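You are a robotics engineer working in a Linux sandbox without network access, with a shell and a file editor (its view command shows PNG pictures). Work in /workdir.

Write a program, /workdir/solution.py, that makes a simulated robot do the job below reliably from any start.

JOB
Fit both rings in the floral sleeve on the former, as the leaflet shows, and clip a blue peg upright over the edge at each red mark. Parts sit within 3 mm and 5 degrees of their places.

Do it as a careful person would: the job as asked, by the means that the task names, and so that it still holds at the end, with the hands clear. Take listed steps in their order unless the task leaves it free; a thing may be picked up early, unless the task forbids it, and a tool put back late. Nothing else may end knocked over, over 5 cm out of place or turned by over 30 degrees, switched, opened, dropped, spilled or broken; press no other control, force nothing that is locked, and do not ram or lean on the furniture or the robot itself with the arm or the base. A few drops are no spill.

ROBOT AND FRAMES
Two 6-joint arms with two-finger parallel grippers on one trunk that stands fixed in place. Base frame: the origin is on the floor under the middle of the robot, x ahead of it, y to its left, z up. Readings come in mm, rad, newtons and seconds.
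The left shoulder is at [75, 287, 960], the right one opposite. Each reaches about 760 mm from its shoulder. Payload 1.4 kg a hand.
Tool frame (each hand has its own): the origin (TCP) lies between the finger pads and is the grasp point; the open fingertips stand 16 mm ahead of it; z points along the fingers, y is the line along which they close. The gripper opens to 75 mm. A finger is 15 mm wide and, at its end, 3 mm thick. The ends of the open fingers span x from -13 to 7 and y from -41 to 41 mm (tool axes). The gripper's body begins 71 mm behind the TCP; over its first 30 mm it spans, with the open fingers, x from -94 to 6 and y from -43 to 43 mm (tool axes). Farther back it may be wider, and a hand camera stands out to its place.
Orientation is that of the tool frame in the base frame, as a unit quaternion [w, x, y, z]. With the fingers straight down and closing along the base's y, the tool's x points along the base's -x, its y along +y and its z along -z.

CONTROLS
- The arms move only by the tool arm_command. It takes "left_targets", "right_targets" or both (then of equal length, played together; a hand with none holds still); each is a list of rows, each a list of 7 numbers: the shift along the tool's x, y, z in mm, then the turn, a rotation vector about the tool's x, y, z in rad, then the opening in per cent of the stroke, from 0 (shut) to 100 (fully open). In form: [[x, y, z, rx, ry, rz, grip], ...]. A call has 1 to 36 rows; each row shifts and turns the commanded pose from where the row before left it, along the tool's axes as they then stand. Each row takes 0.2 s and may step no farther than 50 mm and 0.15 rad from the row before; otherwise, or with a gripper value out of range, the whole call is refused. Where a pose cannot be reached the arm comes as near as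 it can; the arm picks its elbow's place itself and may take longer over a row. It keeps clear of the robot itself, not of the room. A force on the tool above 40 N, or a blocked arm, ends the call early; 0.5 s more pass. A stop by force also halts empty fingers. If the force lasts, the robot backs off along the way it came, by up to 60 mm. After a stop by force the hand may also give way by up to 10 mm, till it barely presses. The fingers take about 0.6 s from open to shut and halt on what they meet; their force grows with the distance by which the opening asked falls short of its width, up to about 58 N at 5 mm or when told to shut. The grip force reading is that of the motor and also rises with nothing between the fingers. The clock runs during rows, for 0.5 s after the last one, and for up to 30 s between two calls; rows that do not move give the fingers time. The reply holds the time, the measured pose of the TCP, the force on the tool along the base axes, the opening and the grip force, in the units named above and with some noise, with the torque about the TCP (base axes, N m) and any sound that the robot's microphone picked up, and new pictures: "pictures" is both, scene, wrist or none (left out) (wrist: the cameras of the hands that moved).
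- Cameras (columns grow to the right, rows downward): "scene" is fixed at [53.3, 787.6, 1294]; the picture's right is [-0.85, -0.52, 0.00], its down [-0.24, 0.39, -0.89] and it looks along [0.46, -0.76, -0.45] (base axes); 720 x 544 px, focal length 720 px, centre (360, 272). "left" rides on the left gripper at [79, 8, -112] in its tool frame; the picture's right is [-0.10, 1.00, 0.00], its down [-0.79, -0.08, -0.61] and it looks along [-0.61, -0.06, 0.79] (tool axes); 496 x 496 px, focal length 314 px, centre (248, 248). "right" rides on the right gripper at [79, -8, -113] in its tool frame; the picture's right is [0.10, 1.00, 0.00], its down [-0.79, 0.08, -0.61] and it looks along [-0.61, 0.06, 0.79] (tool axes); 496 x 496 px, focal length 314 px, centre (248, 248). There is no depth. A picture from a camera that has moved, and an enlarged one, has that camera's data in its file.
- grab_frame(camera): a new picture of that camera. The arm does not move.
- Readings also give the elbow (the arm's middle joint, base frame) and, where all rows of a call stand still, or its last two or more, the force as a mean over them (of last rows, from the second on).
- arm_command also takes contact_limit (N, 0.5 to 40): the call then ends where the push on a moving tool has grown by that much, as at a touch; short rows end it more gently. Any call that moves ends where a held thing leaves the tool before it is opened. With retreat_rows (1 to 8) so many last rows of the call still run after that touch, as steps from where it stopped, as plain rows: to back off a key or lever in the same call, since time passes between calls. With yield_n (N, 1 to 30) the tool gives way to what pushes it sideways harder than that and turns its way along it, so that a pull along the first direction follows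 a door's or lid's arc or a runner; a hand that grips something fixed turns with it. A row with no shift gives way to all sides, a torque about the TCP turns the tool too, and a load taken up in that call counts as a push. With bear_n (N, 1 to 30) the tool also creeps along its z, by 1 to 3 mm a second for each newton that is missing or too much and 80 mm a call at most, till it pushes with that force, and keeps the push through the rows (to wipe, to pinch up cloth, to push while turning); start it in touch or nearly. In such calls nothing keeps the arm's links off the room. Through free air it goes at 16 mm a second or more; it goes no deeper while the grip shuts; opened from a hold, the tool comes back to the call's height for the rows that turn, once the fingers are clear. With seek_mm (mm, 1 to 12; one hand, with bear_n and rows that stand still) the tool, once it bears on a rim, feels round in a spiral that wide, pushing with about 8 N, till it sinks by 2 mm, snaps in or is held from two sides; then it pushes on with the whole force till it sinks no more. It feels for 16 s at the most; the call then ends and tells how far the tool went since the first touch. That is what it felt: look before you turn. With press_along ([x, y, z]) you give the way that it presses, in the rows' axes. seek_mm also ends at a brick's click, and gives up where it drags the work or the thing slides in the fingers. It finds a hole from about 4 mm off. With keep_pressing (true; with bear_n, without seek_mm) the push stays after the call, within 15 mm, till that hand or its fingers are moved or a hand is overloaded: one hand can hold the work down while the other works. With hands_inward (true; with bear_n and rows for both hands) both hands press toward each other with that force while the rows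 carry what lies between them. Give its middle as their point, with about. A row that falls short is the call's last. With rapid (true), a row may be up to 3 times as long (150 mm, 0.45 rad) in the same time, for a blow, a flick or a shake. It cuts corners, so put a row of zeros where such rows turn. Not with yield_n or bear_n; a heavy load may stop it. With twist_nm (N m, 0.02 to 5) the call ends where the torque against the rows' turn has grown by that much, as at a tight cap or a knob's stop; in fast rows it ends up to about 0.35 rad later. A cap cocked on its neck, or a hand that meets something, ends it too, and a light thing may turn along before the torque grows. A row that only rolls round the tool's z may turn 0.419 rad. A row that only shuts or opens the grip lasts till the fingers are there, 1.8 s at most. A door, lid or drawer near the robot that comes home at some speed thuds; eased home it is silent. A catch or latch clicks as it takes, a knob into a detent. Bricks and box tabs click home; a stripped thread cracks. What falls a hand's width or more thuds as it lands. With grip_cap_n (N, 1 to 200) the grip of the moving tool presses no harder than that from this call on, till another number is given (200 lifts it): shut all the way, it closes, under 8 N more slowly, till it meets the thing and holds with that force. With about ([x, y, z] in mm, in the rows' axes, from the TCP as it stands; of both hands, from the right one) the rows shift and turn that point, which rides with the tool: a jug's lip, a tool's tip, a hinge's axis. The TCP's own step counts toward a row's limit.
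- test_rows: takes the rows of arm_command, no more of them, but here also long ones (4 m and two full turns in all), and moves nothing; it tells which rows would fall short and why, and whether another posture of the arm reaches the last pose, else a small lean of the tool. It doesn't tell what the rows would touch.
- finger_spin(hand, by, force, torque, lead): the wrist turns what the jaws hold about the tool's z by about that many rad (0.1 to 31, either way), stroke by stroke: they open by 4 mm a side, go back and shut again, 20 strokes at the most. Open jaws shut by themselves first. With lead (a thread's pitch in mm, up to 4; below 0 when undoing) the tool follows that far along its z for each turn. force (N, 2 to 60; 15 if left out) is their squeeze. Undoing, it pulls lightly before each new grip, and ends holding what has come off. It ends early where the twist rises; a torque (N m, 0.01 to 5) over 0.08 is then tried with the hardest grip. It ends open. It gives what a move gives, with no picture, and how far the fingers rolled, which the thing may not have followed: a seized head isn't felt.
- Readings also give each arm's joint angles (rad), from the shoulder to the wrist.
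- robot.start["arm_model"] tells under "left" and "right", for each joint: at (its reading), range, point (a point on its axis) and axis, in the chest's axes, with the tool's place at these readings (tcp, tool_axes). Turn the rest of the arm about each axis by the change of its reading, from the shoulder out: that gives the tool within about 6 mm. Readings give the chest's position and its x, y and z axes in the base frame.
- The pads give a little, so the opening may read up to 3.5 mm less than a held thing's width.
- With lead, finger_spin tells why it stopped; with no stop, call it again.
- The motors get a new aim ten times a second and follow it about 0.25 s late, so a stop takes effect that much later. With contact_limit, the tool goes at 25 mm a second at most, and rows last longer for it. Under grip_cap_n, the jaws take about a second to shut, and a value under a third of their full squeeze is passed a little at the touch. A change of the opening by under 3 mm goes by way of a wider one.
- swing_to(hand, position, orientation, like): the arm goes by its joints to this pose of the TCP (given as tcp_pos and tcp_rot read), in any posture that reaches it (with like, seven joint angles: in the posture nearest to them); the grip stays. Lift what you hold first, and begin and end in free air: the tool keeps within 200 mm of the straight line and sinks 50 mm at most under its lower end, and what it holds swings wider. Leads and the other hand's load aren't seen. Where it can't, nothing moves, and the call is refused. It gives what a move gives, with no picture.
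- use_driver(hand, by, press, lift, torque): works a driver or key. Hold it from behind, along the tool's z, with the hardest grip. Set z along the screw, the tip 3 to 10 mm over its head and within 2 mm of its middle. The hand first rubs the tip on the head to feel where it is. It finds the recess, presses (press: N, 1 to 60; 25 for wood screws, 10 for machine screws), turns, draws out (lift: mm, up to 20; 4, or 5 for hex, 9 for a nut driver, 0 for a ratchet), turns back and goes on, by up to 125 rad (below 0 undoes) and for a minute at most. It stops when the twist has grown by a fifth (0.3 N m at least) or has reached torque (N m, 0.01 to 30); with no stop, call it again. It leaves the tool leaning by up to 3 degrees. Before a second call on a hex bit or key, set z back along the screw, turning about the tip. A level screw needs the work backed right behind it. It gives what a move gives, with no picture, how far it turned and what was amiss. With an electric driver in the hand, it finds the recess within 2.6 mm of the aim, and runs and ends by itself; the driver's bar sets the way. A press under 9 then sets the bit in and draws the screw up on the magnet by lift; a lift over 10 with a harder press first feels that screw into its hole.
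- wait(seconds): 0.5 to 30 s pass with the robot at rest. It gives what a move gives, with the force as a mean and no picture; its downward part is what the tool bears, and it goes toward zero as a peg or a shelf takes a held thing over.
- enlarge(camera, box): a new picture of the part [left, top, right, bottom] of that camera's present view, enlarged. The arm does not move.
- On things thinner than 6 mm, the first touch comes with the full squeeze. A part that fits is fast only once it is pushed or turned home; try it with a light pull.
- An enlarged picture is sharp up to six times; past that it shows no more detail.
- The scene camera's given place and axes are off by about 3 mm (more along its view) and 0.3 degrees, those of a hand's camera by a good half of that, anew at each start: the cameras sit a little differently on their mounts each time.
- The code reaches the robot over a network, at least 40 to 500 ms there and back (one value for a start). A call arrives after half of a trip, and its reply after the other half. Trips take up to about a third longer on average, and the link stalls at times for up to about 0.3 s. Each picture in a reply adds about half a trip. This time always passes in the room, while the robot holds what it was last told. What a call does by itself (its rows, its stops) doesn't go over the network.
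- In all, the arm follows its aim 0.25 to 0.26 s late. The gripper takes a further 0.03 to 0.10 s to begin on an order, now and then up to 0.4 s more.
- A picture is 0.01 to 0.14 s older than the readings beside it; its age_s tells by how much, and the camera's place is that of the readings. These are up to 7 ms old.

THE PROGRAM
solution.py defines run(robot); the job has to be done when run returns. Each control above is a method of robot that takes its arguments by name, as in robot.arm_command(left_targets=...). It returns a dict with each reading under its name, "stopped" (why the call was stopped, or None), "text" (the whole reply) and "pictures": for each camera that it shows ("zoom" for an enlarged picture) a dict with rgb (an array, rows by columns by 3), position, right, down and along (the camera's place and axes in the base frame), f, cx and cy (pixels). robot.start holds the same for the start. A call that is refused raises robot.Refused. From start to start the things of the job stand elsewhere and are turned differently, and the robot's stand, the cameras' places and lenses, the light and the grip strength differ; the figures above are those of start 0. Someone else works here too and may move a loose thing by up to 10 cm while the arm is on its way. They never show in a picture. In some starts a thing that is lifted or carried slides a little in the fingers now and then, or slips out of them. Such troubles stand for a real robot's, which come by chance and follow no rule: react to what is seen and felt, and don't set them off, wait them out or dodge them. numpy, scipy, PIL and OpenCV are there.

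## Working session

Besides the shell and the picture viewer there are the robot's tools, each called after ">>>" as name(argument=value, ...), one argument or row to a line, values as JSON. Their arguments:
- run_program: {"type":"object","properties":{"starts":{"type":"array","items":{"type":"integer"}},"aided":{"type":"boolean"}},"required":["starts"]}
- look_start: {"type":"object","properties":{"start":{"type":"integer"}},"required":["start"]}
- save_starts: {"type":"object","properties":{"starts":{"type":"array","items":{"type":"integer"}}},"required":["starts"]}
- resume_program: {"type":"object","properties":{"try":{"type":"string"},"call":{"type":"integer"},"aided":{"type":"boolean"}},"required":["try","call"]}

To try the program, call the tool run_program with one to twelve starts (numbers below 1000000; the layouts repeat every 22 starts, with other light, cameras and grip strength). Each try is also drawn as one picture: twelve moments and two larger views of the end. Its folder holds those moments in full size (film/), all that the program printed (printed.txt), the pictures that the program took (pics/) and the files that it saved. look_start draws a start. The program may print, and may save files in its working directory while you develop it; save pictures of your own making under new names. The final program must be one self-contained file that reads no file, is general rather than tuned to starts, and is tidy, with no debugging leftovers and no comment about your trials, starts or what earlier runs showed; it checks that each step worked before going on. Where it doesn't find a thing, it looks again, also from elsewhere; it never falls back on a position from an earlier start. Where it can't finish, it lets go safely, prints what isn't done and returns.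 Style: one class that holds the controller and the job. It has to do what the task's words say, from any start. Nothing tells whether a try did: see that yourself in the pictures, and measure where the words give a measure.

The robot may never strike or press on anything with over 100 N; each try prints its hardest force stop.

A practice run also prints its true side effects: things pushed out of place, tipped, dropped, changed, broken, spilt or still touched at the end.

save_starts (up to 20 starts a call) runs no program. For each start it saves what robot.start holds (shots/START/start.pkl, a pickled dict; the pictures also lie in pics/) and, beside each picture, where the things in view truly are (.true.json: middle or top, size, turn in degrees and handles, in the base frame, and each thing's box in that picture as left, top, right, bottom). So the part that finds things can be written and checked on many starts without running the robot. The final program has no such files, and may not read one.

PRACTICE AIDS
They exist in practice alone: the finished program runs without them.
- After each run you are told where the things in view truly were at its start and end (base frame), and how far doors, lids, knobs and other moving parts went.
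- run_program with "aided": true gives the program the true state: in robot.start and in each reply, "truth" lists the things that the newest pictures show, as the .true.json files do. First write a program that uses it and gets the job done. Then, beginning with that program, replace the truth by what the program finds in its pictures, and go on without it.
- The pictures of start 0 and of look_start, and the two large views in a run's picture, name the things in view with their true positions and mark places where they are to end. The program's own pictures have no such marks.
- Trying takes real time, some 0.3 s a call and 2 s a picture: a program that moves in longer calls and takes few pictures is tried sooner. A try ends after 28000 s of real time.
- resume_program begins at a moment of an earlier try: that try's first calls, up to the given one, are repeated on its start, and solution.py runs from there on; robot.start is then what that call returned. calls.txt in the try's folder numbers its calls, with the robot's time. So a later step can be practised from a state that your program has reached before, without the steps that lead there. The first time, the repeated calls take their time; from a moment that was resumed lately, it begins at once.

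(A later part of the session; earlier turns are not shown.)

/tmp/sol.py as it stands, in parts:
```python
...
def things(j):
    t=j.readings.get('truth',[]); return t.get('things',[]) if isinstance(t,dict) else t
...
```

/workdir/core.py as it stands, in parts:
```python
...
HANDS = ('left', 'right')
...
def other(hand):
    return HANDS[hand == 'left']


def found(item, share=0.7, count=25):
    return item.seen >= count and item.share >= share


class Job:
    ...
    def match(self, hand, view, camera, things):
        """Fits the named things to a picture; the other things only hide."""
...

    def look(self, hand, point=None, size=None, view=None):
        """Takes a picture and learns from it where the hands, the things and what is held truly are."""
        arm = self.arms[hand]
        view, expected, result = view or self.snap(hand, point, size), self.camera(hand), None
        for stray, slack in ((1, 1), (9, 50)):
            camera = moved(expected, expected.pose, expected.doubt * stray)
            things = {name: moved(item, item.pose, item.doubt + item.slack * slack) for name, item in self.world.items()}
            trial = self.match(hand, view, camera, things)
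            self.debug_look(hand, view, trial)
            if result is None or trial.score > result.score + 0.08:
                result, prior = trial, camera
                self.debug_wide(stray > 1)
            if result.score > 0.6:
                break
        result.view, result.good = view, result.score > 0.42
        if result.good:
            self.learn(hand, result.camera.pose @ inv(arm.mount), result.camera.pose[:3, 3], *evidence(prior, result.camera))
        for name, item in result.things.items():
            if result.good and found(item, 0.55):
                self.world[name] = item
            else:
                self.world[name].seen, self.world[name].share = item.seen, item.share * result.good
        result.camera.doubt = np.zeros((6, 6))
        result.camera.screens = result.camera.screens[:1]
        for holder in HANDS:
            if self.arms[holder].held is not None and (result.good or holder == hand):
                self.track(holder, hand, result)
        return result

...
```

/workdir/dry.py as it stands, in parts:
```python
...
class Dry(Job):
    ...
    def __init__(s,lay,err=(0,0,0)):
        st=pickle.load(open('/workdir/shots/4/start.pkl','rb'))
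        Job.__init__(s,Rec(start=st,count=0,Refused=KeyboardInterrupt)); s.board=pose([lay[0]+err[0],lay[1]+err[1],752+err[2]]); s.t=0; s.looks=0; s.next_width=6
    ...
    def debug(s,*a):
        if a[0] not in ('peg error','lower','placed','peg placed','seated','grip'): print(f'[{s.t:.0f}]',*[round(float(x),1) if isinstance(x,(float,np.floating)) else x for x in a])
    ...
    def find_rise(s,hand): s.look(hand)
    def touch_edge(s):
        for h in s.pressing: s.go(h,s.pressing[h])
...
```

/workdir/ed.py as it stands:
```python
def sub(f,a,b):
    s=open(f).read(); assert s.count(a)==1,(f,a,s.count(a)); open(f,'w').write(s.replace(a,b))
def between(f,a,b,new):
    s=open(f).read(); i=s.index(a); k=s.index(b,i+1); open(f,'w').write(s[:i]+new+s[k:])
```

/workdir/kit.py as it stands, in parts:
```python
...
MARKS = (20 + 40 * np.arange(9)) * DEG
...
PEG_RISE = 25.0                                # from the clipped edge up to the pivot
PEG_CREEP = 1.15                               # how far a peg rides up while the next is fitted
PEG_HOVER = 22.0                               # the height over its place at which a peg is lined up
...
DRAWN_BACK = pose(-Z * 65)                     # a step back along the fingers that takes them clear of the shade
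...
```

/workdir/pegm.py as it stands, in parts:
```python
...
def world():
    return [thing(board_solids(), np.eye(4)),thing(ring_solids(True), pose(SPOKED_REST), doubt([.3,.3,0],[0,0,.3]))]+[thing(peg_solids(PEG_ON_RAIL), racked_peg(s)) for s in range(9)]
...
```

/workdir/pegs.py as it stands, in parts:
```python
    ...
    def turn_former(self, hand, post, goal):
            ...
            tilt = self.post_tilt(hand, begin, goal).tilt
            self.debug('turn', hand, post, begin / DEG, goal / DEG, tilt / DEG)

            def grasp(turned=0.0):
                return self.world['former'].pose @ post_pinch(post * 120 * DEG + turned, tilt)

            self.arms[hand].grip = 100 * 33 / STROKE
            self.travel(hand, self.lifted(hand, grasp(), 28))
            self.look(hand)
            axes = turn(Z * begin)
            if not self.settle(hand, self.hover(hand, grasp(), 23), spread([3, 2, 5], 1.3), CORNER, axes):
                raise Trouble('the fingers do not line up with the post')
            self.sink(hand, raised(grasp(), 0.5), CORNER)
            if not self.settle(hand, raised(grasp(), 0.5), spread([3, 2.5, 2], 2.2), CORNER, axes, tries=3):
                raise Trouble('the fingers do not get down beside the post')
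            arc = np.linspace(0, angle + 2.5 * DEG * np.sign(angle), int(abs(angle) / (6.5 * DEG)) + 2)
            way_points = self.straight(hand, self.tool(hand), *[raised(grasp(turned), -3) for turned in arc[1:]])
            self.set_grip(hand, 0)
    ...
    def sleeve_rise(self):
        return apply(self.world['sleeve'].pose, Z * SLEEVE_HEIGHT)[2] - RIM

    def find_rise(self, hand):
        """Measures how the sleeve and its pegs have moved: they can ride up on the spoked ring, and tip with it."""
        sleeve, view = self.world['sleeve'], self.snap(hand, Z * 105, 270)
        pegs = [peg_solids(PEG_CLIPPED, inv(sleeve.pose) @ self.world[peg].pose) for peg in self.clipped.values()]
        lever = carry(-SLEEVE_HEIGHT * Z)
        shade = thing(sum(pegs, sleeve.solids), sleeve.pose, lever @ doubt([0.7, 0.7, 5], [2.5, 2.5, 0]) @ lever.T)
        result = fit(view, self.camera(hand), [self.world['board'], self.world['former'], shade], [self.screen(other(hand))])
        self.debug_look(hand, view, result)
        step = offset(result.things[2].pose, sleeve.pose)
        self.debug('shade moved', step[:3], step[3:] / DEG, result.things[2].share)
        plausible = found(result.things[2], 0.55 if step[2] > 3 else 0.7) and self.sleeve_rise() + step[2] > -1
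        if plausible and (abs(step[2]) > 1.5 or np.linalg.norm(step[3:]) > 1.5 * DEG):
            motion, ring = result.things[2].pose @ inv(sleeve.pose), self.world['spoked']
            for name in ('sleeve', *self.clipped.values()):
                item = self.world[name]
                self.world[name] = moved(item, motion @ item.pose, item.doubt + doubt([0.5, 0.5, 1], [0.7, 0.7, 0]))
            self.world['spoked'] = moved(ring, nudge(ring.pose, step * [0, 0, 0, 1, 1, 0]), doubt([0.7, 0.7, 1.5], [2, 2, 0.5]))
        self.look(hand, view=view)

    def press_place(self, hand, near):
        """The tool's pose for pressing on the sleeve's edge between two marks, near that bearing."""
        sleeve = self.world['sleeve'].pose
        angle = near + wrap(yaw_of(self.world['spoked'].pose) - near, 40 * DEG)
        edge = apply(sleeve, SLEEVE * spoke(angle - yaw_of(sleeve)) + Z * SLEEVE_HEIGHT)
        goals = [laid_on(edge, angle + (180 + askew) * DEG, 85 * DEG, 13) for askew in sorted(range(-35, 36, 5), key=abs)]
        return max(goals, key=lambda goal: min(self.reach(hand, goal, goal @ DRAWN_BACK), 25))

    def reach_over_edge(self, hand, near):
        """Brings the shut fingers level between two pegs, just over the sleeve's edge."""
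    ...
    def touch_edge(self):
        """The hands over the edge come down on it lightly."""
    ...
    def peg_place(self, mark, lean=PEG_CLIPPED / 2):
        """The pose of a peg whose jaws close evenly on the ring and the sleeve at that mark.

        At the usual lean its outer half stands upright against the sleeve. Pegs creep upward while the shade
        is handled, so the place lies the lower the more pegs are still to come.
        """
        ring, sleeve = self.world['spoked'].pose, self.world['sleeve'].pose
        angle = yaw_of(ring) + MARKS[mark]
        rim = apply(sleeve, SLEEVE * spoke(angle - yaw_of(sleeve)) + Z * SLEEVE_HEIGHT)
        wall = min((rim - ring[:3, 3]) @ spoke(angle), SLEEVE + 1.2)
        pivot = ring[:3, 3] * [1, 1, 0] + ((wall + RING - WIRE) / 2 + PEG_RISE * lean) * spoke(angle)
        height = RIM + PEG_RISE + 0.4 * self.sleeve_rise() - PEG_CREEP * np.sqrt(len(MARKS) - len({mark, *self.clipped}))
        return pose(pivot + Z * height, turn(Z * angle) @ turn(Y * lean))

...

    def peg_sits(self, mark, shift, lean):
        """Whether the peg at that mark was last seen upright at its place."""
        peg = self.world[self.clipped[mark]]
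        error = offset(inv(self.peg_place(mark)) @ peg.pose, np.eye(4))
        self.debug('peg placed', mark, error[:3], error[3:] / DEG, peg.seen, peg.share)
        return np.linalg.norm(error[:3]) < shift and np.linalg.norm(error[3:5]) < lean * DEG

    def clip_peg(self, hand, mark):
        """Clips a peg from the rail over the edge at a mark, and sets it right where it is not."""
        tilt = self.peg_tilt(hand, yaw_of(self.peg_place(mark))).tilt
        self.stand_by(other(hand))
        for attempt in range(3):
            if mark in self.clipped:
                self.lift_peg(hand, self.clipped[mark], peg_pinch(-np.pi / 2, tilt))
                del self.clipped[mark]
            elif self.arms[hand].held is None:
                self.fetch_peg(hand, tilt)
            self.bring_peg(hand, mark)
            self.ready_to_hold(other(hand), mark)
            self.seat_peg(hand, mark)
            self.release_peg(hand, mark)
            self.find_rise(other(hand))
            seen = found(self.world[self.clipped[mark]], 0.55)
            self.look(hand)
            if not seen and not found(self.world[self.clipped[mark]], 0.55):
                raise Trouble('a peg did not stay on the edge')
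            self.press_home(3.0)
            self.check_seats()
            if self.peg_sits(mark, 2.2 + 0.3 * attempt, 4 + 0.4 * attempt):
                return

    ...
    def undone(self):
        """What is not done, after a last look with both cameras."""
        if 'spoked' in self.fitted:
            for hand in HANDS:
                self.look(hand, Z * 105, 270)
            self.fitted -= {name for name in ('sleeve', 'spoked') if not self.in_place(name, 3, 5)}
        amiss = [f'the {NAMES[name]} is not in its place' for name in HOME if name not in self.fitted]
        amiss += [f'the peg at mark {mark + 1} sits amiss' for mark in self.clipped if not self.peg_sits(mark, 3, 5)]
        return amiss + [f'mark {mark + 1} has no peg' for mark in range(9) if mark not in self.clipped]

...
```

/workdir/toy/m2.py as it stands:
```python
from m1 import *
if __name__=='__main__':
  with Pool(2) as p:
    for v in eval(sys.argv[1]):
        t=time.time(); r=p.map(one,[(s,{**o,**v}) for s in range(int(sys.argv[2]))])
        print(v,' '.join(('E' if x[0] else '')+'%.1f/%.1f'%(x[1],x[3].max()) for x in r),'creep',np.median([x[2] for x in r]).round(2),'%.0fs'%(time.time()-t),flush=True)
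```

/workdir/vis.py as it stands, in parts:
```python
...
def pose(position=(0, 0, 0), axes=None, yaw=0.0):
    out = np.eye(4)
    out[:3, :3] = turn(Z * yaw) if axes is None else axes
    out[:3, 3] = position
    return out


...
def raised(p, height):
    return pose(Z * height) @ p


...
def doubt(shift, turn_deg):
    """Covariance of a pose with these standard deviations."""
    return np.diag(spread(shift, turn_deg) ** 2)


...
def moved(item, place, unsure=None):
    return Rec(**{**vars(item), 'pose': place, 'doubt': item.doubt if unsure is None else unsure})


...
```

View /tmp/m.png

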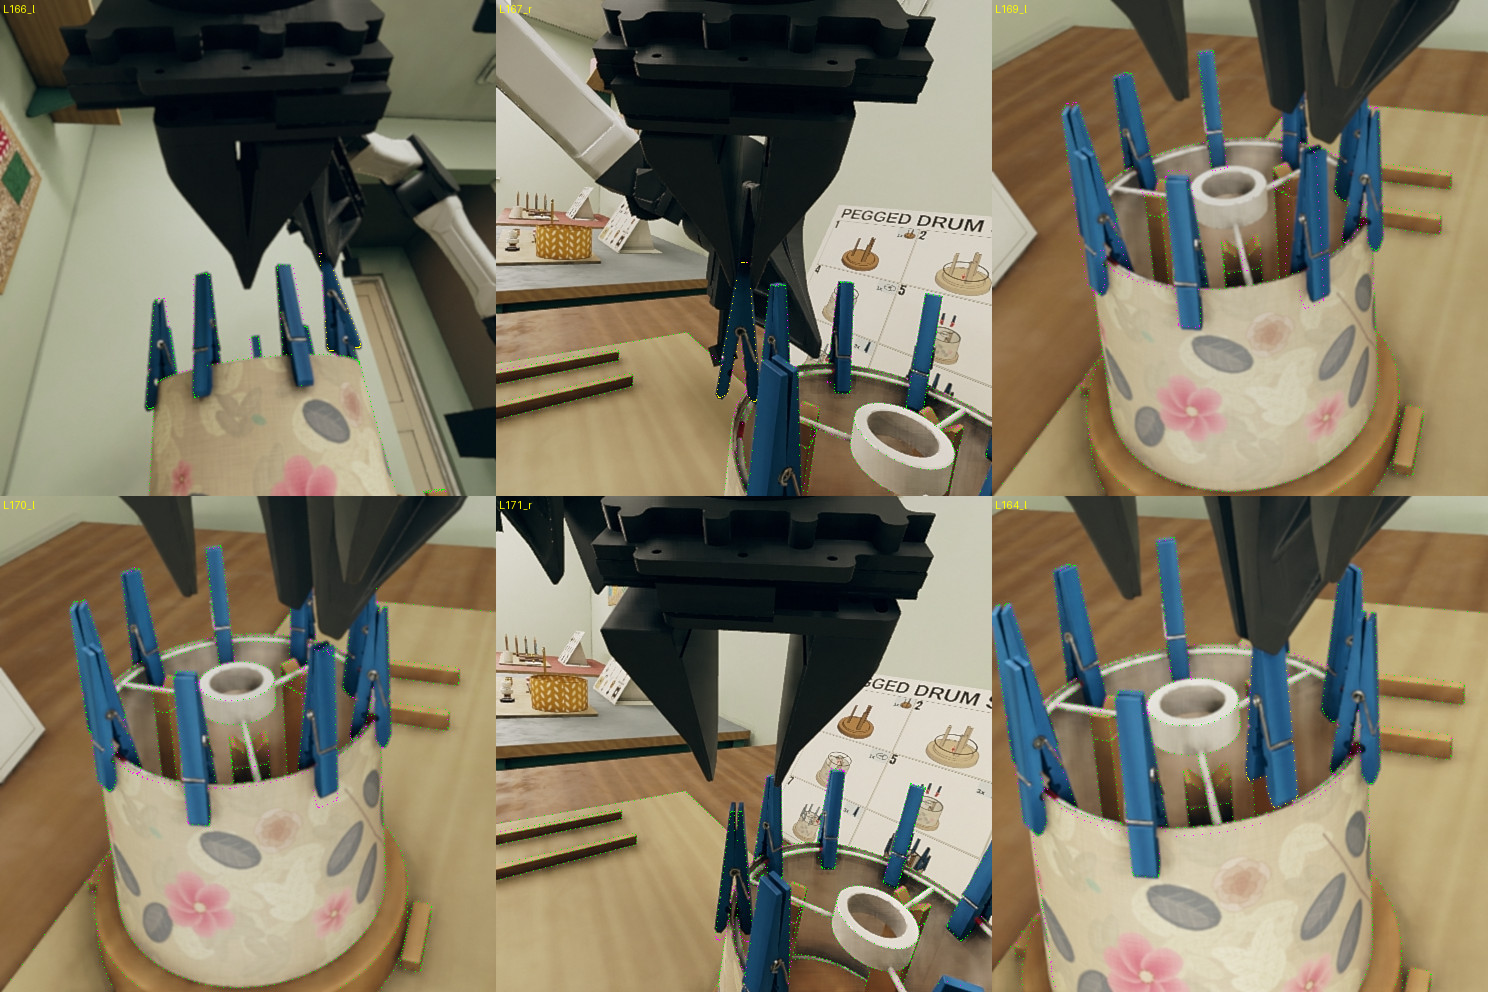

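```bash
cd /workdir && python3 - <<'EOF'
from ed import *
sub('kit.py','''PEG_CREEP = 1.15                               # how far a peg rides up while the next is fitted''','''PEG_CREEP = (3.8, 3, 2, 2, 1.8, 2, 1.6, 0.4, 0)    # how far each peg in turn rides up while the later ones are fitted''')
sub('pegs.py','''RIM + PEG_RISE + 0.4 * self.sleeve_rise() - PEG_CREEP * np.sqrt(len(MARKS) - len({mark, *self.clipped}))''','''RIM + PEG_RISE - PEG_CREEP[len(self.clipped.keys() - {mark})]''')
sub('core.py','''    def look(self, hand, point=None, size=None, view=None):
        """Takes a picture and learns from it where the hands, the things and what is held truly are."""''','''    def look(self, hand, point=None, size=None, view=None, holders=HANDS):
        """Takes a picture and learns from it where the hand, the things and the loads of the holders truly are."""''')
sub('core.py','''        for holder in HANDS:
''','''        for holder in holders:
''')
sub('pegs.py','''@ DRAWN_BACK)
        self.look(hand)
''','''@ DRAWN_BACK)
        self.look(hand, holders=())
''')
sub('pegs.py','''                self.look(hand)
                self.poise_peg''','''                self.look(hand, holders=())
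                self.poise_peg''')
sub('pegs.py','''[2, 2, 0.5]))
        self.look(hand, view=view)
''','''[2, 2, 0.5]))
        return self.look(hand, view=view)
''')
sub('pegs.py','''    def peg_sits(self''','''    def find_peg(self, hand, sight, mark):
        """Whether the peg at that mark is seen. Its long edges also fit at a wrong height, so other heights are tried."""
        peg = self.clipped[mark]
        for height in (-4, 4):
            seed = moved(self.world[peg], raised(self.world[peg].pose, height), doubt([1.2, 1.2, 1.8], 2))
            trial = self.match(hand, sight.view, sight.camera, {peg: seed}).things[peg]
            self.debug('refit', mark, self.world[peg].share, trial.seen, trial.share, trial.pose[:3, 3] - self.world[peg].pose[:3, 3])
            if sight.good and found(trial, max(self.world[peg].share + 0.08, 0.55)):
                self.world[peg] = trial
        return found(self.world[peg], 0.55)

    def peg_sits(self''')
sub('pegs.py','''            self.find_rise(other(hand))
            seen = found(self.world[self.clipped[mark]], 0.55)
''','''            seen = self.find_peg(other(hand), self.find_rise(other(hand)), mark)
''')
sub('pegs.py','''                self.look(hand, Z * 105, 270)
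''','''                sight = self.look(hand, Z * 105, 270)
                for mark in self.clipped:
                    self.find_peg(hand, sight, mark)
''')
EOF
python3 build.py m2.py; python3 - <<'EOF'
import sys; sys.path.insert(0,'/workdir')
from ed import *
sub('/workdir/dry.py',"    def touch_edge(s):","    def find_peg(s,*a): return True\n    def touch_edge(s):")
EOF
python3 dry.py 0 | tail -3; grep -n "^def fit" -A62 vis.py
```

```text
[568] RISE 0.0 0.0
Not done: the peg at mark 5 sits amiss.
time 574.0000000000002 looks 111 calls 204 cpu 9.459565328
438:def fit(view, camera, things, screens=()):
439-    """Lays the things' edges on the picture, moving the camera and the things as far as their doubts allow.
440-
441-    Screens only hide; those in camera.screens ride with the camera. Returns the camera and the things as
442-    found, each thing with the number of its edge points in sight and the share of them that lies on an edge.
443-    """
444-    present = [i for i, item in enumerate(things) if in_view(view, camera.pose, item, 30)]
445-    bodies = [camera] + [things[i] for i in present]
446-    roots = [vectors * np.sqrt(values.clip(0)) for values, vectors in (np.linalg.eigh(b.doubt) for b in bodies)]
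447-    scale = block_diag(*[root[:, np.abs(root).max(0) > 1e-5] for root in roots])
448-
449-    def placed(step):
450-        return [moved(b, nudge(b.pose, m)) for b, m in zip(bodies, (scale @ step).reshape(-1, 6))]
451-
452-    def in_sight(step):
453-        eye, *items = placed(step)
454-        hiding = [moved(s, eye.pose @ s.pose) for s in camera.screens] + list(screens)
455-        return visible_edges(view, eye.pose, items, hiding), [inv(item.pose) for item in items]
456-
457-    def linearise(step, sight):
458-        eye, *items = placed(step)
459-        edges = pictured(view, eye.pose, sight[0], [item.pose @ back for item, back in zip(items, sight[1])])
460-        return edges, pixel_rates(view, eye.pose, edges, items, scale)
461-
462-    def refine(step, sight, reaches):
463-        out = Rec(step=step, score=-1.0, system=np.eye(len(step)), edges=None)
464-        for reach in reaches:
465-            edges, rates = linearise(step, sight)
466-            if len(rates) < 8:
467-                break
468-            rates = np.einsum('ni,nij->nj', edges.normal, rates)
469-            where, weight = edge_candidates(view, edges, reach)
470-            change = np.zeros_like(step)
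471-            for width in np.geomspace(reach / 2, max(reach / 6, 0.55), 8):
472-                miss = where - (rates @ change)[:, None]
473-                belief = weight * np.exp(-0.5 * (miss / width) ** 2)
474-                belief /= belief.sum(1, keepdims=True) + 0.12
475-                system = rates.T @ (rates * belief.sum(1)[:, None]) / (2 * width) ** 2 + np.eye(len(step))
476-                change = np.linalg.solve(system, rates.T @ (belief * where).sum(1) / (2 * width) ** 2 - step)
477-            step = step + change
478-            edges.hit = (weight * (np.abs(where - (rates @ change)[:, None]) < 1.3)).max(1) > 0.2
479-            out = Rec(step=step, score=(belief.sum() - 0.25 * step @ step) / len(belief), system=system, edges=edges)
480-        return out
481-
482-    starts = [np.zeros(scale.shape[1])]
483-    expected = in_sight(starts[0])
484-    first, first_rates = linearise(starts[0], expected)
485-    if len(first_rates) >= 8 and np.percentile(np.sqrt((first_rates ** 2).sum((1, 2))), 90) > 3:
486-        starts += list(coarse_steps(view, first, first_rates))
487-    best = max((refine(step, expected, (6.0, 3.0)) for step in starts), key=lambda r: r.score)
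488-    best = refine(best.step, in_sight(best.step), (3.0, 2.0))
489-    doubts = scale @ np.linalg.inv(best.system) @ scale.T
490-    found = placed(best.step)
491-    result = [moved(item, item.pose) for item in things]
492-    for item in result:
493-        item.seen, item.share = 0, 0.0
494-    for k, body in enumerate(found):
495-        body.doubt = doubts[6 * k:6 * k + 6, 6 * k:6 * k + 6]
496-        if k:
497-            hits = [] if best.edges is None else best.edges.hit[best.edges.owner == k - 1]
498-            body.seen, body.share = len(hits), np.sum(hits) / max(len(hits), 1)
499-            result[present[k - 1]] = body
500-    return Rec(camera=found[0], things=result, score=best.score, edges=best.edges)
```

>>> run_program(
  starts=[27,29,30,35,37,39,40,41],
  aided=true,
)

```text
start 27: the program ran to its end; ended at 964 s after 726 calls; force stops 0; side effects: none; picture: runs/050_start27/film.png
truly, at the start (base frame, mm): plain ring middle [529.0, 285.0, 767.0], turned -90.0 degrees; floral sleeve middle [634.0, 130.0, 807.0], turned -90.0 degrees; spoked ring middle [629.0, -300.0, 773.0], turned -90.0 degrees; blue peg middle [462.0, -196.0, 806.0], turned 0.0 degrees; blue peg middle [462.0, -227.0, 806.0], turned 0.0 degrees; blue peg middle [462.0, -258.0, 806.0], turned 0.0 degrees; blue peg middle [462.0, -289.0, 806.0], turned 0.0 degrees; blue peg middle [462.0, -320.0, 806.0], turned 0.0 degrees; blue peg middle [462.0, -351.0, 806.0], turned 0.0 degrees; blue peg middle [462.0, -382.0, 806.0], turned 0.0 degrees; blue peg middle [462.0, -413.0, 806.0], turned 0.0 degrees; blue peg middle [462.0, -444.0, 806.0], turned 0.0 degrees; blue peg lever middle [454.0, -444.0, 803.0], turned to 9.7 degrees (shut 0.0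, open 15.0); blue peg lever middle [454.0, -413.0, 803.0], turned to 9.7 degrees (shut 0.0, open 15.0); blue peg lever middle [454.0, -382.0, 803.0], turned to 9.7 degrees (shut 0.0, open 15.0); blue peg lever middle [454.0, -196.0, 803.0], turned to 9.7 degrees (shut 0.0, open 15.0)
truly, at the end (base frame, mm): floral sleeve middle [635.0, -59.0, 830.0], turned -137.0 degrees; spoked ring middle [635.0, -59.0, 888.0], turned -90.0 degrees; blue peg middle [574.0, -110.0, 907.0], turned 103.0 degrees; blue peg middle [708.0, -86.0, 905.0], turned -51.0 degrees; blue peg middle [622.0, 17.0, 905.0], turned 75.0 degrees; blue peg middle [575.0, -9.0, 906.0], turned 48.0 degrees; blue peg middle [674.0, 7.0, 906.0], turned 13.0 degrees; blue peg middle [708.0, -33.0, 906.0], turned -26.0 degrees; blue peg middle [672.0, -128.0, 908.0], turned -67.0 degrees; blue peg middle [619.0, -137.0, 908.0], turned 139.0 degrees; blue peg middle [556.0, -60.0, 908.0], turned 50.0 degrees; blue peg lever middle [581.0, -14.0, 903.0], turned to 11.9 degrees (shut 0.0, open 15.0); blue peg lever middle [623.0, 10.0, 903.0], turned to 11.2 degrees (shut 0.0, open 15.0); blue peg lever middle [564.0, -60.0, 906.0], turned to 11.6 degrees (shut 0.0, open 15.0); blue peg lever middle [621.0, -129.0, 906.0], turned to 11.5 degrees (shut 0.0, open 15.0); blue peg lever middle [580.0, -105.0, 904.0], turned to 12.3 degrees (shut 0.0, open 15.0)
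truly, parts that move: blue peg lever turns from 0 (shut) to 15 (open) degrees: 9.7 at the start, 9.5 to 9.7 on the way, 9.5 at the end; blue peg lever turns from 0 (shut) to 15 (open) degrees: 9.7 at the start, 9.5 to 9.7 on the way, 9.5 at the end; blue peg lever turns from 0 (shut) to 15 (open) degrees: 9.7 at the start, 9.5 to 9.7 on the way, 9.5 at the end; blue peg lever turns from 0 (shut) to 15 (open) degrees: 9.7 at the start, 9.5 to 9.7 on the way, 9.5 at the end; blue peg lever turns from 0 (shut) to 15 (open) degrees: 9.7 at the start, 9.5 to 9.7 on the way, 9.5 at the end; blue peg lever turns from 0 (shut) to 15 (open) degrees: 9.7 at the start, 9.6 to 9.7 on the way, 9.6 at the end; blue peg lever turns from 0 (shut) to 15 (open) degrees: 9.7 at the start, 9.6 to 9.7 on the way, 9.6 at the end; blue peg lever turns from 0 (shut) to 15 (open) degrees: 9.7 at the start, 9.6 to 9.7 on the way, 9.6 at the end
clip_peg: a peg does not get down over the edge
Not done: the sleeve is not in its place; the peg at mark 5 sits amiss; the peg at mark 7 sits amiss; the peg at mark 8 sits amiss.

start 29: the program ran to its end; ended at 591 s after 423 calls; force stops 0; side effects: none; picture: runs/050_start29/film.png
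truly, at the start (base frame, mm): plain ring middle [529.0, 385.0, 767.0], turned -90.0 degrees; floral sleeve middle [634.0, 230.0, 807.0], turned -90.0 degrees; spoked ring middle [629.0, -200.0, 773.0], turned -90.0 degrees; blue peg middle [462.0, -96.0, 806.0], turned 0.0 degrees; blue peg middle [462.0, -127.0, 806.0], turned 0.0 degrees; blue peg middle [462.0, -158.0, 806.0], turned 0.0 degrees; blue peg middle [462.0, -189.0, 806.0], turned 0.0 degrees; blue peg middle [462.0, -220.0, 806.0], turned 0.0 degrees; blue peg middle [462.0, -251.0, 806.0], turned 0.0 degrees; blue peg middle [462.0, -282.0, 806.0], turned 0.0 degrees; blue peg middle [462.0, -313.0, 806.0], turned 0.0 degrees; blue peg middle [462.0, -344.0, 806.0], turned 0.0 degrees; blue peg lever middle [454.0, -220.0, 803.0], turned to 9.7 degrees (shut 0.0, open 15.0); blue peg lever middle [454.0, -189.0, 803.0], turned to 9.7 degrees (shut 0.0, open 15.0); blue peg lever middle [454.0, -251.0, 803.0], turned to 9.7 degrees (shut 0.0, open 15.0); blue peg lever middle [454.0, -158.0, 803.0], turned to 9.7 degrees (shut 0.0, open 15.0)
truly, at the end (base frame, mm): plain ring middle [636.0, 41.0, 775.0], turned -29.0 degrees; floral sleeve middle [638.0, 43.0, 830.0], turned -14.0 degrees; spoked ring middle [641.0, 42.0, 893.0], turned 26.0 degrees; blue peg middle [710.0, 11.0, 904.0], turned 114.0 degrees; blue peg middle [462.0, -126.0, 803.0], turned 84.0 degrees; blue peg middle [462.0, -158.0, 808.0], turned 0.0 degrees; blue peg middle [462.0, -189.0, 808.0], turned -57.0 degrees; blue peg middle [462.0, -220.0, 808.0], turned 0.0 degrees; blue peg middle [462.0, -251.0, 808.0], turned 0.0 degrees; blue peg middle [679.0, 100.0, 906.0], turned 65.0 degrees; blue peg middle [715.0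, 64.0, 904.0], turned 118.0 degrees; blue peg middle [674.0, -26.0, 904.0], turned -148.0 degrees; blue peg lever middle [454.0, -220.0, 805.0], turned to 9.0 degrees (shut 0.0, open 15.0); blue peg lever middle [454.0, -189.0, 805.0], turned to 9.0 degrees (shut 0.0, open 15.0); blue peg lever middle [454.0, -251.0, 805.0], turned to 9.0 degrees (shut 0.0, open 15.0); blue peg lever middle [454.0, -158.0, 805.0], turned to 9.0 degrees (shut 0.0, open 15.0)
truly, parts that move: blue peg lever turns from 0 (shut) to 15 (open) degrees: 9.7 at the start, 9.5 to 9.7 on the way, 9.5 at the end; blue peg lever turns from 0 (shut) to 15 (open) degrees: 9.7 at the start, 9.5 to 9.7 on the way, 9.5 at the end; blue peg lever turns from 0 (shut) to 15 (open) degrees: 9.7 at the start, 9.5 to 9.7 on the way, 9.5 at the end; blue peg lever turns from 0 (shut) to 15 (open) degrees: 9.7 at the start, 9.5 to 9.7 on the way, 9.5 at the end; blue peg lever turns from 0 (shut) to 15 (open) degrees: 9.7 at the start, 9.5 to 9.7 on the way, 9.5 at the end; blue peg lever turns from 0 (shut) to 15 (open) degrees: 9.7 at the start, 9.5 to 9.7 on the way, 9.5 at the end; blue peg lever turns from 0 (shut) to 15 (open) degrees: 9.7 at the start, 9.5 to 9.7 on the way, 9.5 at the end; blue peg lever turns from 0 (shut) to 15 (open) degrees: 9.7 at the start, 9.5 to 9.7 on the way, 9.5 at the end
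clip_peg: a peg does not get down over the edge
clip_peg: a peg does not get down over the edge
clip_peg: a peg does not get down over the edge
clip_peg: a peg does not get down over the edge
The job is given up.
Not done: the spoked ring is not in its place; the peg at mark 8 sits amiss; mark 1 has no peg; mark 2 has no peg; mark 3 has no peg; mark 4 has no peg; mark 9 has no peg.

start 30: the program ran to its end; ended at 728 s after 556 calls; force stops 0; side effects: none; picture: runs/050_start30/film.png
truly, at the start (base frame, mm): plain ring middle [579.0, 285.0, 767.0], turned -90.0 degrees; floral sleeve middle [678.0, 117.0, 807.0], turned -90.0 degrees; spoked ring middle [679.0, -300.0, 773.0], turned -90.0 degrees; blue peg middle [512.0, -196.0, 806.0], turned 0.0 degrees; blue peg middle [512.0, -227.0, 806.0], turned 0.0 degrees; blue peg middle [512.0, -258.0, 806.0], turned 0.0 degrees; blue peg middle [512.0, -289.0, 806.0], turned 0.0 degrees; blue peg middle [512.0, -320.0, 806.0], turned 0.0 degrees; blue peg middle [512.0, -351.0, 806.0], turned 0.0 degrees; blue peg middle [512.0, -382.0, 806.0], turned 0.0 degrees; blue peg middle [512.0, -413.0, 806.0], turned 0.0 degrees; blue peg middle [512.0, -444.0, 806.0], turned 0.0 degrees; blue peg lever middle [504.0, -444.0, 803.0], turned to 9.7 degrees (shut 0.0, open 15.0); blue peg lever middle [504.0, -413.0, 803.0], turned to 9.7 degrees (shut 0.0, open 15.0); blue peg lever middle [504.0, -196.0, 803.0], turned to 9.7 degrees (shut 0.0, open 15.0); blue peg lever middle [504.0, -382.0, 803.0], turned to 9.7 degrees (shut 0.0, open 15.0)
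truly, at the end (base frame, mm): floral sleeve middle [685.0, -58.0, 830.0], turned -117.0 degrees; spoked ring middle [685.0, -59.0, 888.0], turned -86.0 degrees; blue peg middle [622.0, -13.0, 906.0], turned 65.0 degrees; blue peg middle [666.0, 17.0, 906.0], turned 80.0 degrees; blue peg middle [719.0, 11.0, 907.0], turned 97.0 degrees; blue peg middle [756.0, -28.0, 907.0], turned 65.0 degrees; blue peg middle [760.0, -80.0, 906.0], turned 58.0 degrees; blue peg middle [729.0, -123.0, 906.0], turned 32.0 degrees; blue peg middle [678.0, -137.0, 906.0], turned 20.0 degrees; blue peg middle [629.0, -114.0, 905.0], turned -25.0 degrees; blue peg middle [607.0, -66.0, 904.0], turned -68.0 degrees; blue peg lever middle [628.0, -17.0, 903.0], turned to 12.3 degrees (shut 0.0, open 15.0); blue peg lever middle [635.0, -109.0, 902.0], turned to 11.5 degrees (shut 0.0, open 15.0); blue peg lever middle [668.0, 9.0, 903.0], turned to 12.3 degrees (shut 0.0, open 15.0); blue peg lever middle [679.0, -129.0, 903.0], turned to 10.3 degrees (shut 0.0, open 15.0); blue peg lever middle [615.0, -65.0, 902.0], turned to 12.6 degrees (shut 0.0, open 15.0)
truly, parts that move: blue peg lever turns from 0 (shut) to 15 (open) degrees: 9.7 at the start, 9.6 to 9.7 on the way, 9.6 at the end; blue peg lever turns from 0 (shut) to 15 (open) degrees: 9.7 at the start, 9.5 to 9.7 on the way, 9.5 at the end; blue peg lever turns from 0 (shut) to 15 (open) degrees: 9.7 at the start, 9.6 to 9.7 on the way, 9.6 at the end; blue peg lever turns from 0 (shut) to 15 (open) degrees: 9.7 at the start, 9.5 to 9.7 on the way, 9.5 at the end; blue peg lever turns from 0 (shut) to 15 (open) degrees: 9.7 at the start, 9.5 to 9.7 on the way, 9.5 at the end; blue peg lever turns from 0 (shut) to 15 (open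) degrees: 9.7 at the start, 9.5 to 9.7 on the way, 9.5 at the end; blue peg lever turns from 0 (shut) to 15 (open) degrees: 9.7 at the start, 9.5 to 9.7 on the way, 9.5 at the end; blue peg lever turns from 0 (shut) to 15 (open) degrees: 9.7 at the start, 9.5 to 9.7 on the way, 9.5 at the end
Done.

start 35: the program ran to its end; ended at 724 s after 522 calls; force stops 0; side effects: none; picture: runs/050_start35/film.png
truly, at the start (base frame, mm): plain ring middle [529.0, 285.0, 767.0], turned -90.0 degrees; floral sleeve middle [710.0, 136.0, 807.0], turned 165.0 degrees; spoked ring middle [629.0, -300.0, 773.0], turned -90.0 degrees; blue peg middle [462.0, -196.0, 806.0], turned 0.0 degrees; blue peg middle [462.0, -227.0, 806.0], turned 0.0 degrees; blue peg middle [462.0, -258.0, 806.0], turned 0.0 degrees; blue peg middle [462.0, -289.0, 806.0], turned 0.0 degrees; blue peg middle [462.0, -320.0, 806.0], turned 0.0 degrees; blue peg middle [462.0, -351.0, 806.0], turned 0.0 degrees; blue peg middle [462.0, -382.0, 806.0], turned 0.0 degrees; blue peg middle [462.0, -413.0, 806.0], turned 0.0 degrees; blue peg middle [462.0, -444.0, 806.0], turned 0.0 degrees; blue peg lever middle [454.0, -289.0, 803.0], turned to 9.7 degrees (shut 0.0, open 15.0); blue peg lever middle [454.0, -320.0, 803.0], turned to 9.7 degrees (shut 0.0, open 15.0); blue peg lever middle [454.0, -258.0, 803.0], turned to 9.7 degrees (shut 0.0, open 15.0); blue peg lever middle [454.0, -351.0, 803.0], turned to 9.7 degrees (shut 0.0, open 15.0)
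truly, at the end (base frame, mm): floral sleeve middle [633.0, -58.0, 831.0], turned 121.0 degrees; spoked ring middle [633.0, -59.0, 888.0], turned -91.0 degrees; blue peg middle [572.0, -108.0, 906.0], turned 126.0 degrees; blue peg middle [706.0, -88.0, 905.0], turned -135.0 degrees; blue peg middle [621.0, 18.0, 905.0], turned 89.0 degrees; blue peg middle [573.0, -9.0, 906.0], turned 76.0 degrees; blue peg middle [673.0, 8.0, 906.0], turned 2.0 degrees; blue peg middle [707.0, -33.0, 907.0], turned -58.0 degrees; blue peg middle [671.0, -127.0, 905.0], turned -173.0 degrees; blue peg middle [618.0, -136.0, 906.0], turned 156.0 degrees; blue peg middle [555.0, -57.0, 907.0], turned 96.0 degrees; blue peg lever middle [579.0, -14.0, 903.0], turned to 12.6 degrees (shut 0.0, open 15.0); blue peg lever middle [622.0, 10.0, 902.0], turned to 13.0 degrees (shut 0.0, open 15.0); blue peg lever middle [563.0, -57.0, 904.0], turned to 11.9 degrees (shut 0.0, open 15.0); blue peg lever middle [619.0, -128.0, 903.0], turned to 10.4 degrees (shut 0.0, open 15.0); blue peg lever middle [578.0, -103.0, 903.0], turned to 11.4 degrees (shut 0.0, open 15.0)
truly, parts that move: blue peg lever turns from 0 (shut) to 15 (open) degrees: 9.7 at the start, 9.5 to 9.7 on the way, 9.5 at the end; blue peg lever turns from 0 (shut) to 15 (open) degrees: 9.7 at the start, 9.5 to 9.7 on the way, 9.5 at the end; blue peg lever turns from 0 (shut) to 15 (open) degrees: 9.7 at the start, 9.5 to 9.7 on the way, 9.5 at the end; blue peg lever turns from 0 (shut) to 15 (open) degrees: 9.7 at the start, 9.6 to 9.7 on the way, 9.6 at the end; blue peg lever turns from 0 (shut) to 15 (open) degrees: 9.7 at the start, 9.5 to 9.7 on the way, 9.5 at the end; blue peg lever turns from 0 (shut) to 15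 (open) degrees: 9.7 at the start, 9.5 to 9.7 on the way, 9.5 at the end; blue peg lever turns from 0 (shut) to 15 (open) degrees: 9.6 at the start, 9.6 to 9.6 on the way, 9.6 at the end; blue peg lever turns from 0 (shut) to 15 (open) degrees: 9.6 at the start, 9.6 to 9.6 on the way, 9.6 at the end
Not done: the peg at mark 2 sits amiss.

start 37: the program ran to its end; ended at 931 s after 658 calls; force stops 0; side effects: none; picture: runs/050_start37/film.png
truly, at the start (base frame, mm): plain ring middle [529.0, 335.0, 767.0], turned -90.0 degrees; floral sleeve middle [634.0, 180.0, 807.0], turned -90.0 degrees; spoked ring middle [629.0, -250.0, 773.0], turned -90.0 degrees; blue peg middle [462.0, -146.0, 806.0], turned 0.0 degrees; blue peg middle [462.0, -177.0, 806.0], turned 0.0 degrees; blue peg middle [462.0, -208.0, 806.0], turned 0.0 degrees; blue peg middle [462.0, -239.0, 806.0], turned 0.0 degrees; blue peg middle [462.0, -270.0, 806.0], turned 0.0 degrees; blue peg middle [462.0, -301.0, 806.0], turned 0.0 degrees; blue peg middle [462.0, -332.0, 806.0], turned 0.0 degrees; blue peg middle [462.0, -363.0, 806.0], turned 0.0 degrees; blue peg middle [462.0, -394.0, 806.0], turned 0.0 degrees; blue peg lever middle [454.0, -394.0, 803.0], turned to 9.7 degrees (shut 0.0, open 15.0); blue peg lever middle [454.0, -363.0, 803.0], turned to 9.7 degrees (shut 0.0, open 15.0); blue peg lever middle [454.0, -332.0, 803.0], turned to 9.7 degrees (shut 0.0, open 15.0); blue peg lever middle [454.0, -301.0, 803.0], turned to 9.7 degrees (shut 0.0, open 15.0)
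truly, at the end (base frame, mm): floral sleeve middle [635.0, -8.0, 830.0], turned -131.0 degrees; spoked ring middle [635.0, -9.0, 888.0], turned -91.0 degrees; blue peg middle [575.0, -59.0, 908.0], turned 106.0 degrees; blue peg middle [707.0, -37.0, 905.0], turned 46.0 degrees; blue peg middle [623.0, 68.0, 905.0], turned 103.0 degrees; blue peg middle [575.0, 42.0, 907.0], turned 61.0 degrees; blue peg middle [674.0, 59.0, 907.0], turned 17.0 degrees; blue peg middle [708.0, 17.0, 908.0], turned -27.0 degrees; blue peg middle [674.0, -76.0, 906.0], turned 8.0 degrees; blue peg middle [621.0, -86.0, 907.0], turned 111.0 degrees; blue peg middle [557.0, -10.0, 905.0], turned 80.0 degrees; blue peg lever middle [581.0, 37.0, 904.0], turned to 12.0 degrees (shut 0.0, open 15.0); blue peg lever middle [624.0, 60.0, 902.0], turned to 12.9 degrees (shut 0.0, open 15.0); blue peg lever middle [565.0, -10.0, 902.0], turned to 12.2 degrees (shut 0.0, open 15.0); blue peg lever middle [623.0, -78.0, 904.0], turned to 9.6 degrees (shut 0.0, open 15.0); blue peg lever middle [581.0, -54.0, 905.0], turned to 10.1 degrees (shut 0.0, open 15.0)
truly, parts that move: blue peg lever turns from 0 (shut) to 15 (open) degrees: 9.7 at the start, 9.6 to 9.7 on the way, 9.6 at the end; blue peg lever turns from 0 (shut) to 15 (open) degrees: 9.7 at the start, 9.6 to 9.7 on the way, 9.6 at the end; blue peg lever turns from 0 (shut) to 15 (open) degrees: 9.7 at the start, 9.6 to 9.7 on the way, 9.6 at the end; blue peg lever turns from 0 (shut) to 15 (open) degrees: 9.7 at the start, 9.5 to 9.7 on the way, 9.5 at the end; blue peg lever turns from 0 (shut) to 15 (open) degrees: 9.7 at the start, 9.5 to 9.7 on the way, 9.5 at the end; blue peg lever turns from 0 (shut) to 15 (open) degrees: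 9.7 at the start, 9.5 to 9.7 on the way, 9.5 at the end; blue peg lever turns from 0 (shut) to 15 (open) degrees: 9.7 at the start, 9.5 to 9.7 on the way, 9.5 at the end; blue peg lever turns from 0 (shut) to 15 (open) degrees: 9.7 at the start, 9.6 to 9.7 on the way, 9.6 at the end
clip_peg: a peg does not get down over the edge
clip_peg: a peg does not get down over the edge
clip_peg: a peg does not get down over the edge
Done.

start 39: the program ran to its end; ended at 716 s after 517 calls; force stops 0; side effects: none; picture: runs/050_start39/film.png
truly, at the start (base frame, mm): plain ring middle [429.0, 235.0, 767.0], turned -90.0 degrees; floral sleeve middle [534.0, 80.0, 807.0], turned -90.0 degrees; spoked ring middle [529.0, -350.0, 773.0], turned -90.0 degrees; blue peg middle [362.0, -246.0, 806.0], turned 0.0 degrees; blue peg middle [362.0, -277.0, 806.0], turned 0.0 degrees; blue peg middle [362.0, -308.0, 806.0], turned 0.0 degrees; blue peg middle [362.0, -339.0, 806.0], turned 0.0 degrees; blue peg middle [362.0, -370.0, 806.0], turned 0.0 degrees; blue peg middle [362.0, -401.0, 806.0], turned 0.0 degrees; blue peg middle [362.0, -432.0, 806.0], turned 0.0 degrees; blue peg middle [362.0, -463.0, 806.0], turned 0.0 degrees; blue peg middle [362.0, -494.0, 806.0], turned 0.0 degrees; blue peg lever middle [354.0, -308.0, 803.0], turned to 9.7 degrees (shut 0.0, open 15.0); blue peg lever middle [354.0, -277.0, 803.0], turned to 9.7 degrees (shut 0.0, open 15.0); blue peg lever middle [354.0, -339.0, 803.0], turned to 9.7 degrees (shut 0.0, open 15.0); blue peg lever middle [354.0, -246.0, 803.0], turned to 9.7 degrees (shut 0.0, open 15.0)
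truly, at the end (base frame, mm): floral sleeve middle [534.0, -108.0, 830.0], turned -130.0 degrees; spoked ring middle [534.0, -109.0, 888.0], turned -90.0 degrees; blue peg middle [473.0, -159.0, 905.0], turned 53.0 degrees; blue peg middle [606.0, -137.0, 904.0], turned 6.0 degrees; blue peg middle [522.0, -31.0, 905.0], turned 56.0 degrees; blue peg middle [473.0, -59.0, 906.0], turned 53.0 degrees; blue peg middle [573.0, -42.0, 906.0], turned 2.0 degrees; blue peg middle [607.0, -82.0, 907.0], turned -32.0 degrees; blue peg middle [572.0, -177.0, 906.0], turned -109.0 degrees; blue peg middle [520.0, -186.0, 906.0], turned 146.0 degrees; blue peg middle [455.0, -110.0, 905.0], turned 66.0 degrees; blue peg lever middle [524.0, -39.0, 903.0], turned to 12.9 degrees (shut 0.0, open 15.0); blue peg lever middle [480.0, -64.0, 904.0], turned to 12.7 degrees (shut 0.0, open 15.0); blue peg lever middle [569.0, -48.0, 903.0], turned to 11.4 degrees (shut 0.0, open 15.0); blue peg lever middle [479.0, -153.0, 903.0], turned to 11.5 degrees (shut 0.0, open 15.0); blue peg lever middle [522.0, -178.0, 903.0], turned to 9.9 degrees (shut 0.0, open 15.0)
truly, parts that move: blue peg lever turns from 0 (shut) to 15 (open) degrees: 9.7 at the start, 9.5 to 9.7 on the way, 9.5 at the end; blue peg lever turns from 0 (shut) to 15 (open) degrees: 9.7 at the start, 9.5 to 9.7 on the way, 9.5 at the end; blue peg lever turns from 0 (shut) to 15 (open) degrees: 9.7 at the start, 9.5 to 9.7 on the way, 9.5 at the end; blue peg lever turns from 0 (shut) to 15 (open) degrees: 9.7 at the start, 9.5 to 9.7 on the way, 9.5 at the end; blue peg lever turns from 0 (shut) to 15 (open) degrees: 9.6 at the start, 9.5 to 9.6 on the way, 9.5 at the end; blue peg lever turns from 0 (shut) to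 15 (open) degrees: 9.6 at the start, 9.5 to 9.6 on the way, 9.5 at the end; blue peg lever turns from 0 (shut) to 15 (open) degrees: 9.5 at the start, 9.5 to 9.5 on the way, 9.5 at the end; blue peg lever turns from 0 (shut) to 15 (open) degrees: 9.5 at the start, 9.5 to 9.5 on the way, 9.5 at the end
Done.

start 40: the program ran to its end; ended at 1034 s after 696 calls; force stops 0; side effects: none; picture: runs/050_start40/film.png
truly, at the start (base frame, mm): plain ring middle [579.0, 285.0, 767.0], turned -90.0 degrees; floral sleeve middle [754.0, 175.0, 807.0], turned 81.0 degrees; spoked ring middle [679.0, -300.0, 773.0], turned -90.0 degrees; blue peg middle [512.0, -196.0, 806.0], turned 0.0 degrees; blue peg middle [512.0, -227.0, 806.0], turned 0.0 degrees; blue peg middle [512.0, -258.0, 806.0], turned 0.0 degrees; blue peg middle [512.0, -289.0, 806.0], turned 0.0 degrees; blue peg middle [512.0, -320.0, 806.0], turned 0.0 degrees; blue peg middle [512.0, -382.0, 806.0], turned 0.0 degrees; blue peg middle [512.0, -413.0, 806.0], turned 0.0 degrees; blue peg middle [512.0, -444.0, 806.0], turned 0.0 degrees; blue peg lever middle [504.0, -444.0, 803.0], turned to 9.7 degrees (shut 0.0, open 15.0); blue peg lever middle [504.0, -413.0, 803.0], turned to 9.7 degrees (shut 0.0, open 15.0); blue peg lever middle [504.0, -382.0, 803.0], turned to 9.7 degrees (shut 0.0, open 15.0); blue peg lever middle [504.0, -351.0, 803.0], turned to 9.7 degrees (shut 0.0, open 15.0); blue peg lever middle [504.0, -320.0, 803.0], turned to 9.7 degrees (shut 0.0, open 15.0)
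truly, at the end (base frame, mm): floral sleeve middle [685.0, -58.0, 830.0], turned 47.0 degrees; spoked ring middle [685.0, -59.0, 888.0], turned -86.0 degrees; blue peg middle [622.0, -12.0, 907.0], turned 63.0 degrees; blue peg middle [666.0, 17.0, 905.0], turned 102.0 degrees; blue peg middle [718.0, 12.0, 907.0], turned 47.0 degrees; blue peg middle [756.0, -27.0, 907.0], turned -14.0 degrees; blue peg middle [760.0, -80.0, 906.0], turned 45.0 degrees; blue peg middle [729.0, -123.0, 906.0], turned -141.0 degrees; blue peg middle [677.0, -137.0, 907.0], turned 163.0 degrees; blue peg middle [629.0, -114.0, 908.0], turned 125.0 degrees; blue peg middle [607.0, -66.0, 908.0], turned 92.0 degrees; blue peg lever middle [628.0, -17.0, 904.0], turned to 12.1 degrees (shut 0.0, open 15.0); blue peg lever middle [635.0, -108.0, 905.0], turned to 11.1 degrees (shut 0.0, open 15.0); blue peg lever middle [668.0, 10.0, 902.0], turned to 12.7 degrees (shut 0.0, open 15.0); blue peg lever middle [678.0, -129.0, 904.0], turned to 10.7 degrees (shut 0.0, open 15.0); blue peg lever middle [615.0, -65.0, 905.0], turned to 11.5 degrees (shut 0.0, open 15.0)
truly, parts that move: blue peg lever turns from 0 (shut) to 15 (open) degrees: 9.7 at the start, 9.6 to 9.7 on the way, 9.6 at the end; blue peg lever turns from 0 (shut) to 15 (open) degrees: 9.7 at the start, 9.6 to 9.7 on the way, 9.6 at the end; blue peg lever turns from 0 (shut) to 15 (open) degrees: 9.7 at the start, 9.6 to 9.7 on the way, 9.6 at the end; blue peg lever turns from 0 (shut) to 15 (open) degrees: 9.7 at the start, 9.6 to 9.7 on the way, 9.6 at the end; blue peg lever turns from 0 (shut) to 15 (open) degrees: 9.7 at the start, 9.6 to 9.7 on the way, 9.6 at the end; blue peg lever turns from 0 (shut) to 15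 (open) degrees: 9.7 at the start, 9.6 to 9.7 on the way, 9.6 at the end; blue peg lever turns from 0 (shut) to 15 (open) degrees: 9.7 at the start, 9.6 to 9.7 on the way, 9.6 at the end; blue peg lever turns from 0 (shut) to 15 (open) degrees: 9.7 at the start, 9.5 to 9.7 on the way, 9.5 at the end
Not done: the peg at mark 5 sits amiss.

start 41: the program ran to its end; ended at 667 s after 525 calls; force stops 0; side effects: none; picture: runs/050_start41/film.png
truly, at the start (base frame, mm): plain ring middle [529.0, 285.0, 767.0], turned -90.0 degrees; floral sleeve middle [634.0, 130.0, 807.0], turned -90.0 degrees; spoked ring middle [629.0, -300.0, 773.0], turned -90.0 degrees; blue peg middle [462.0, -196.0, 806.0], turned 0.0 degrees; blue peg middle [462.0, -227.0, 806.0], turned 0.0 degrees; blue peg middle [462.0, -258.0, 806.0], turned 0.0 degrees; blue peg middle [462.0, -289.0, 806.0], turned 0.0 degrees; blue peg middle [462.0, -382.0, 806.0], turned 0.0 degrees; blue peg middle [462.0, -413.0, 806.0], turned 0.0 degrees; blue peg middle [462.0, -444.0, 806.0], turned 0.0 degrees; blue peg lever middle [454.0, -444.0, 803.0], turned to 9.7 degrees (shut 0.0, open 15.0); blue peg lever middle [454.0, -413.0, 803.0], turned to 9.7 degrees (shut 0.0, open 15.0); blue peg lever middle [454.0, -382.0, 803.0], turned to 9.7 degrees (shut 0.0, open 15.0); blue peg lever middle [454.0, -351.0, 803.0], turned to 9.7 degrees (shut 0.0, open 15.0); blue peg lever middle [454.0, -320.0, 803.0], turned to 9.7 degrees (shut 0.0, open 15.0); blue peg lever middle [454.0, -196.0, 803.0], turned to 9.7 degrees (shut 0.0, open 15.0)
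truly, at the end (base frame, mm): plain ring middle [635.0, -59.0, 775.0], turned -140.0 degrees; floral sleeve middle [634.0, -58.0, 830.0], turned -130.0 degrees; spoked ring middle [634.0, -59.0, 888.0], turned -90.0 degrees; blue peg middle [574.0, -109.0, 905.0], turned 114.0 degrees; blue peg middle [707.0, -87.0, 905.0], turned -4.0 degrees; blue peg middle [622.0, 19.0, 907.0], turned 88.0 degrees; blue peg middle [574.0, -9.0, 906.0], turned 54.0 degrees; blue peg middle [673.0, 9.0, 906.0], turned 7.0 degrees; blue peg middle [707.0, -33.0, 907.0], turned 1.0 degrees; blue peg middle [673.0, -126.0, 906.0], turned 10.0 degrees; blue peg middle [620.0, -135.0, 905.0], turned 7.0 degrees; blue peg middle [556.0, -59.0, 907.0], turned 73.0 degrees; blue peg lever middle [580.0, -14.0, 904.0], turned to 12.7 degrees (shut 0.0, open 15.0); blue peg lever middle [623.0, 11.0, 904.0], turned to 12.5 degrees (shut 0.0, open 15.0); blue peg lever middle [581.0, -104.0, 902.0], turned to 11.0 degrees (shut 0.0, open 15.0); blue peg lever middle [564.0, -59.0, 904.0], turned to 11.7 degrees (shut 0.0, open 15.0)
truly, parts that move: blue peg lever turns from 0 (shut) to 15 (open) degrees: 9.7 at the start, 9.6 to 9.7 on the way, 9.6 at the end; blue peg lever turns from 0 (shut) to 15 (open) degrees: 9.7 at the start, 9.5 to 9.7 on the way, 9.5 at the end; blue peg lever turns from 0 (shut) to 15 (open) degrees: 9.7 at the start, 9.5 to 9.7 on the way, 9.5 at the end; blue peg lever turns from 0 (shut) to 15 (open) degrees: 9.7 at the start, 9.5 to 9.7 on the way, 9.5 at the end; blue peg lever turns from 0 (shut) to 15 (open) degrees: 9.7 at the start, 9.5 to 9.7 on the way, 9.5 at the end; blue peg lever turns from 0 (shut) to 15 (open) degrees: 9.7 at the start, 9.5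 to 9.7 on the way, 9.5 at the end; blue peg lever turns from 0 (shut) to 15 (open) degrees: 9.7 at the start, 9.5 to 9.7 on the way, 9.5 at the end; blue peg lever turns from 0 (shut) to 15 (open) degrees: 9.7 at the start, 9.5 to 9.7 on the way, 9.5 at the end
Done.
```

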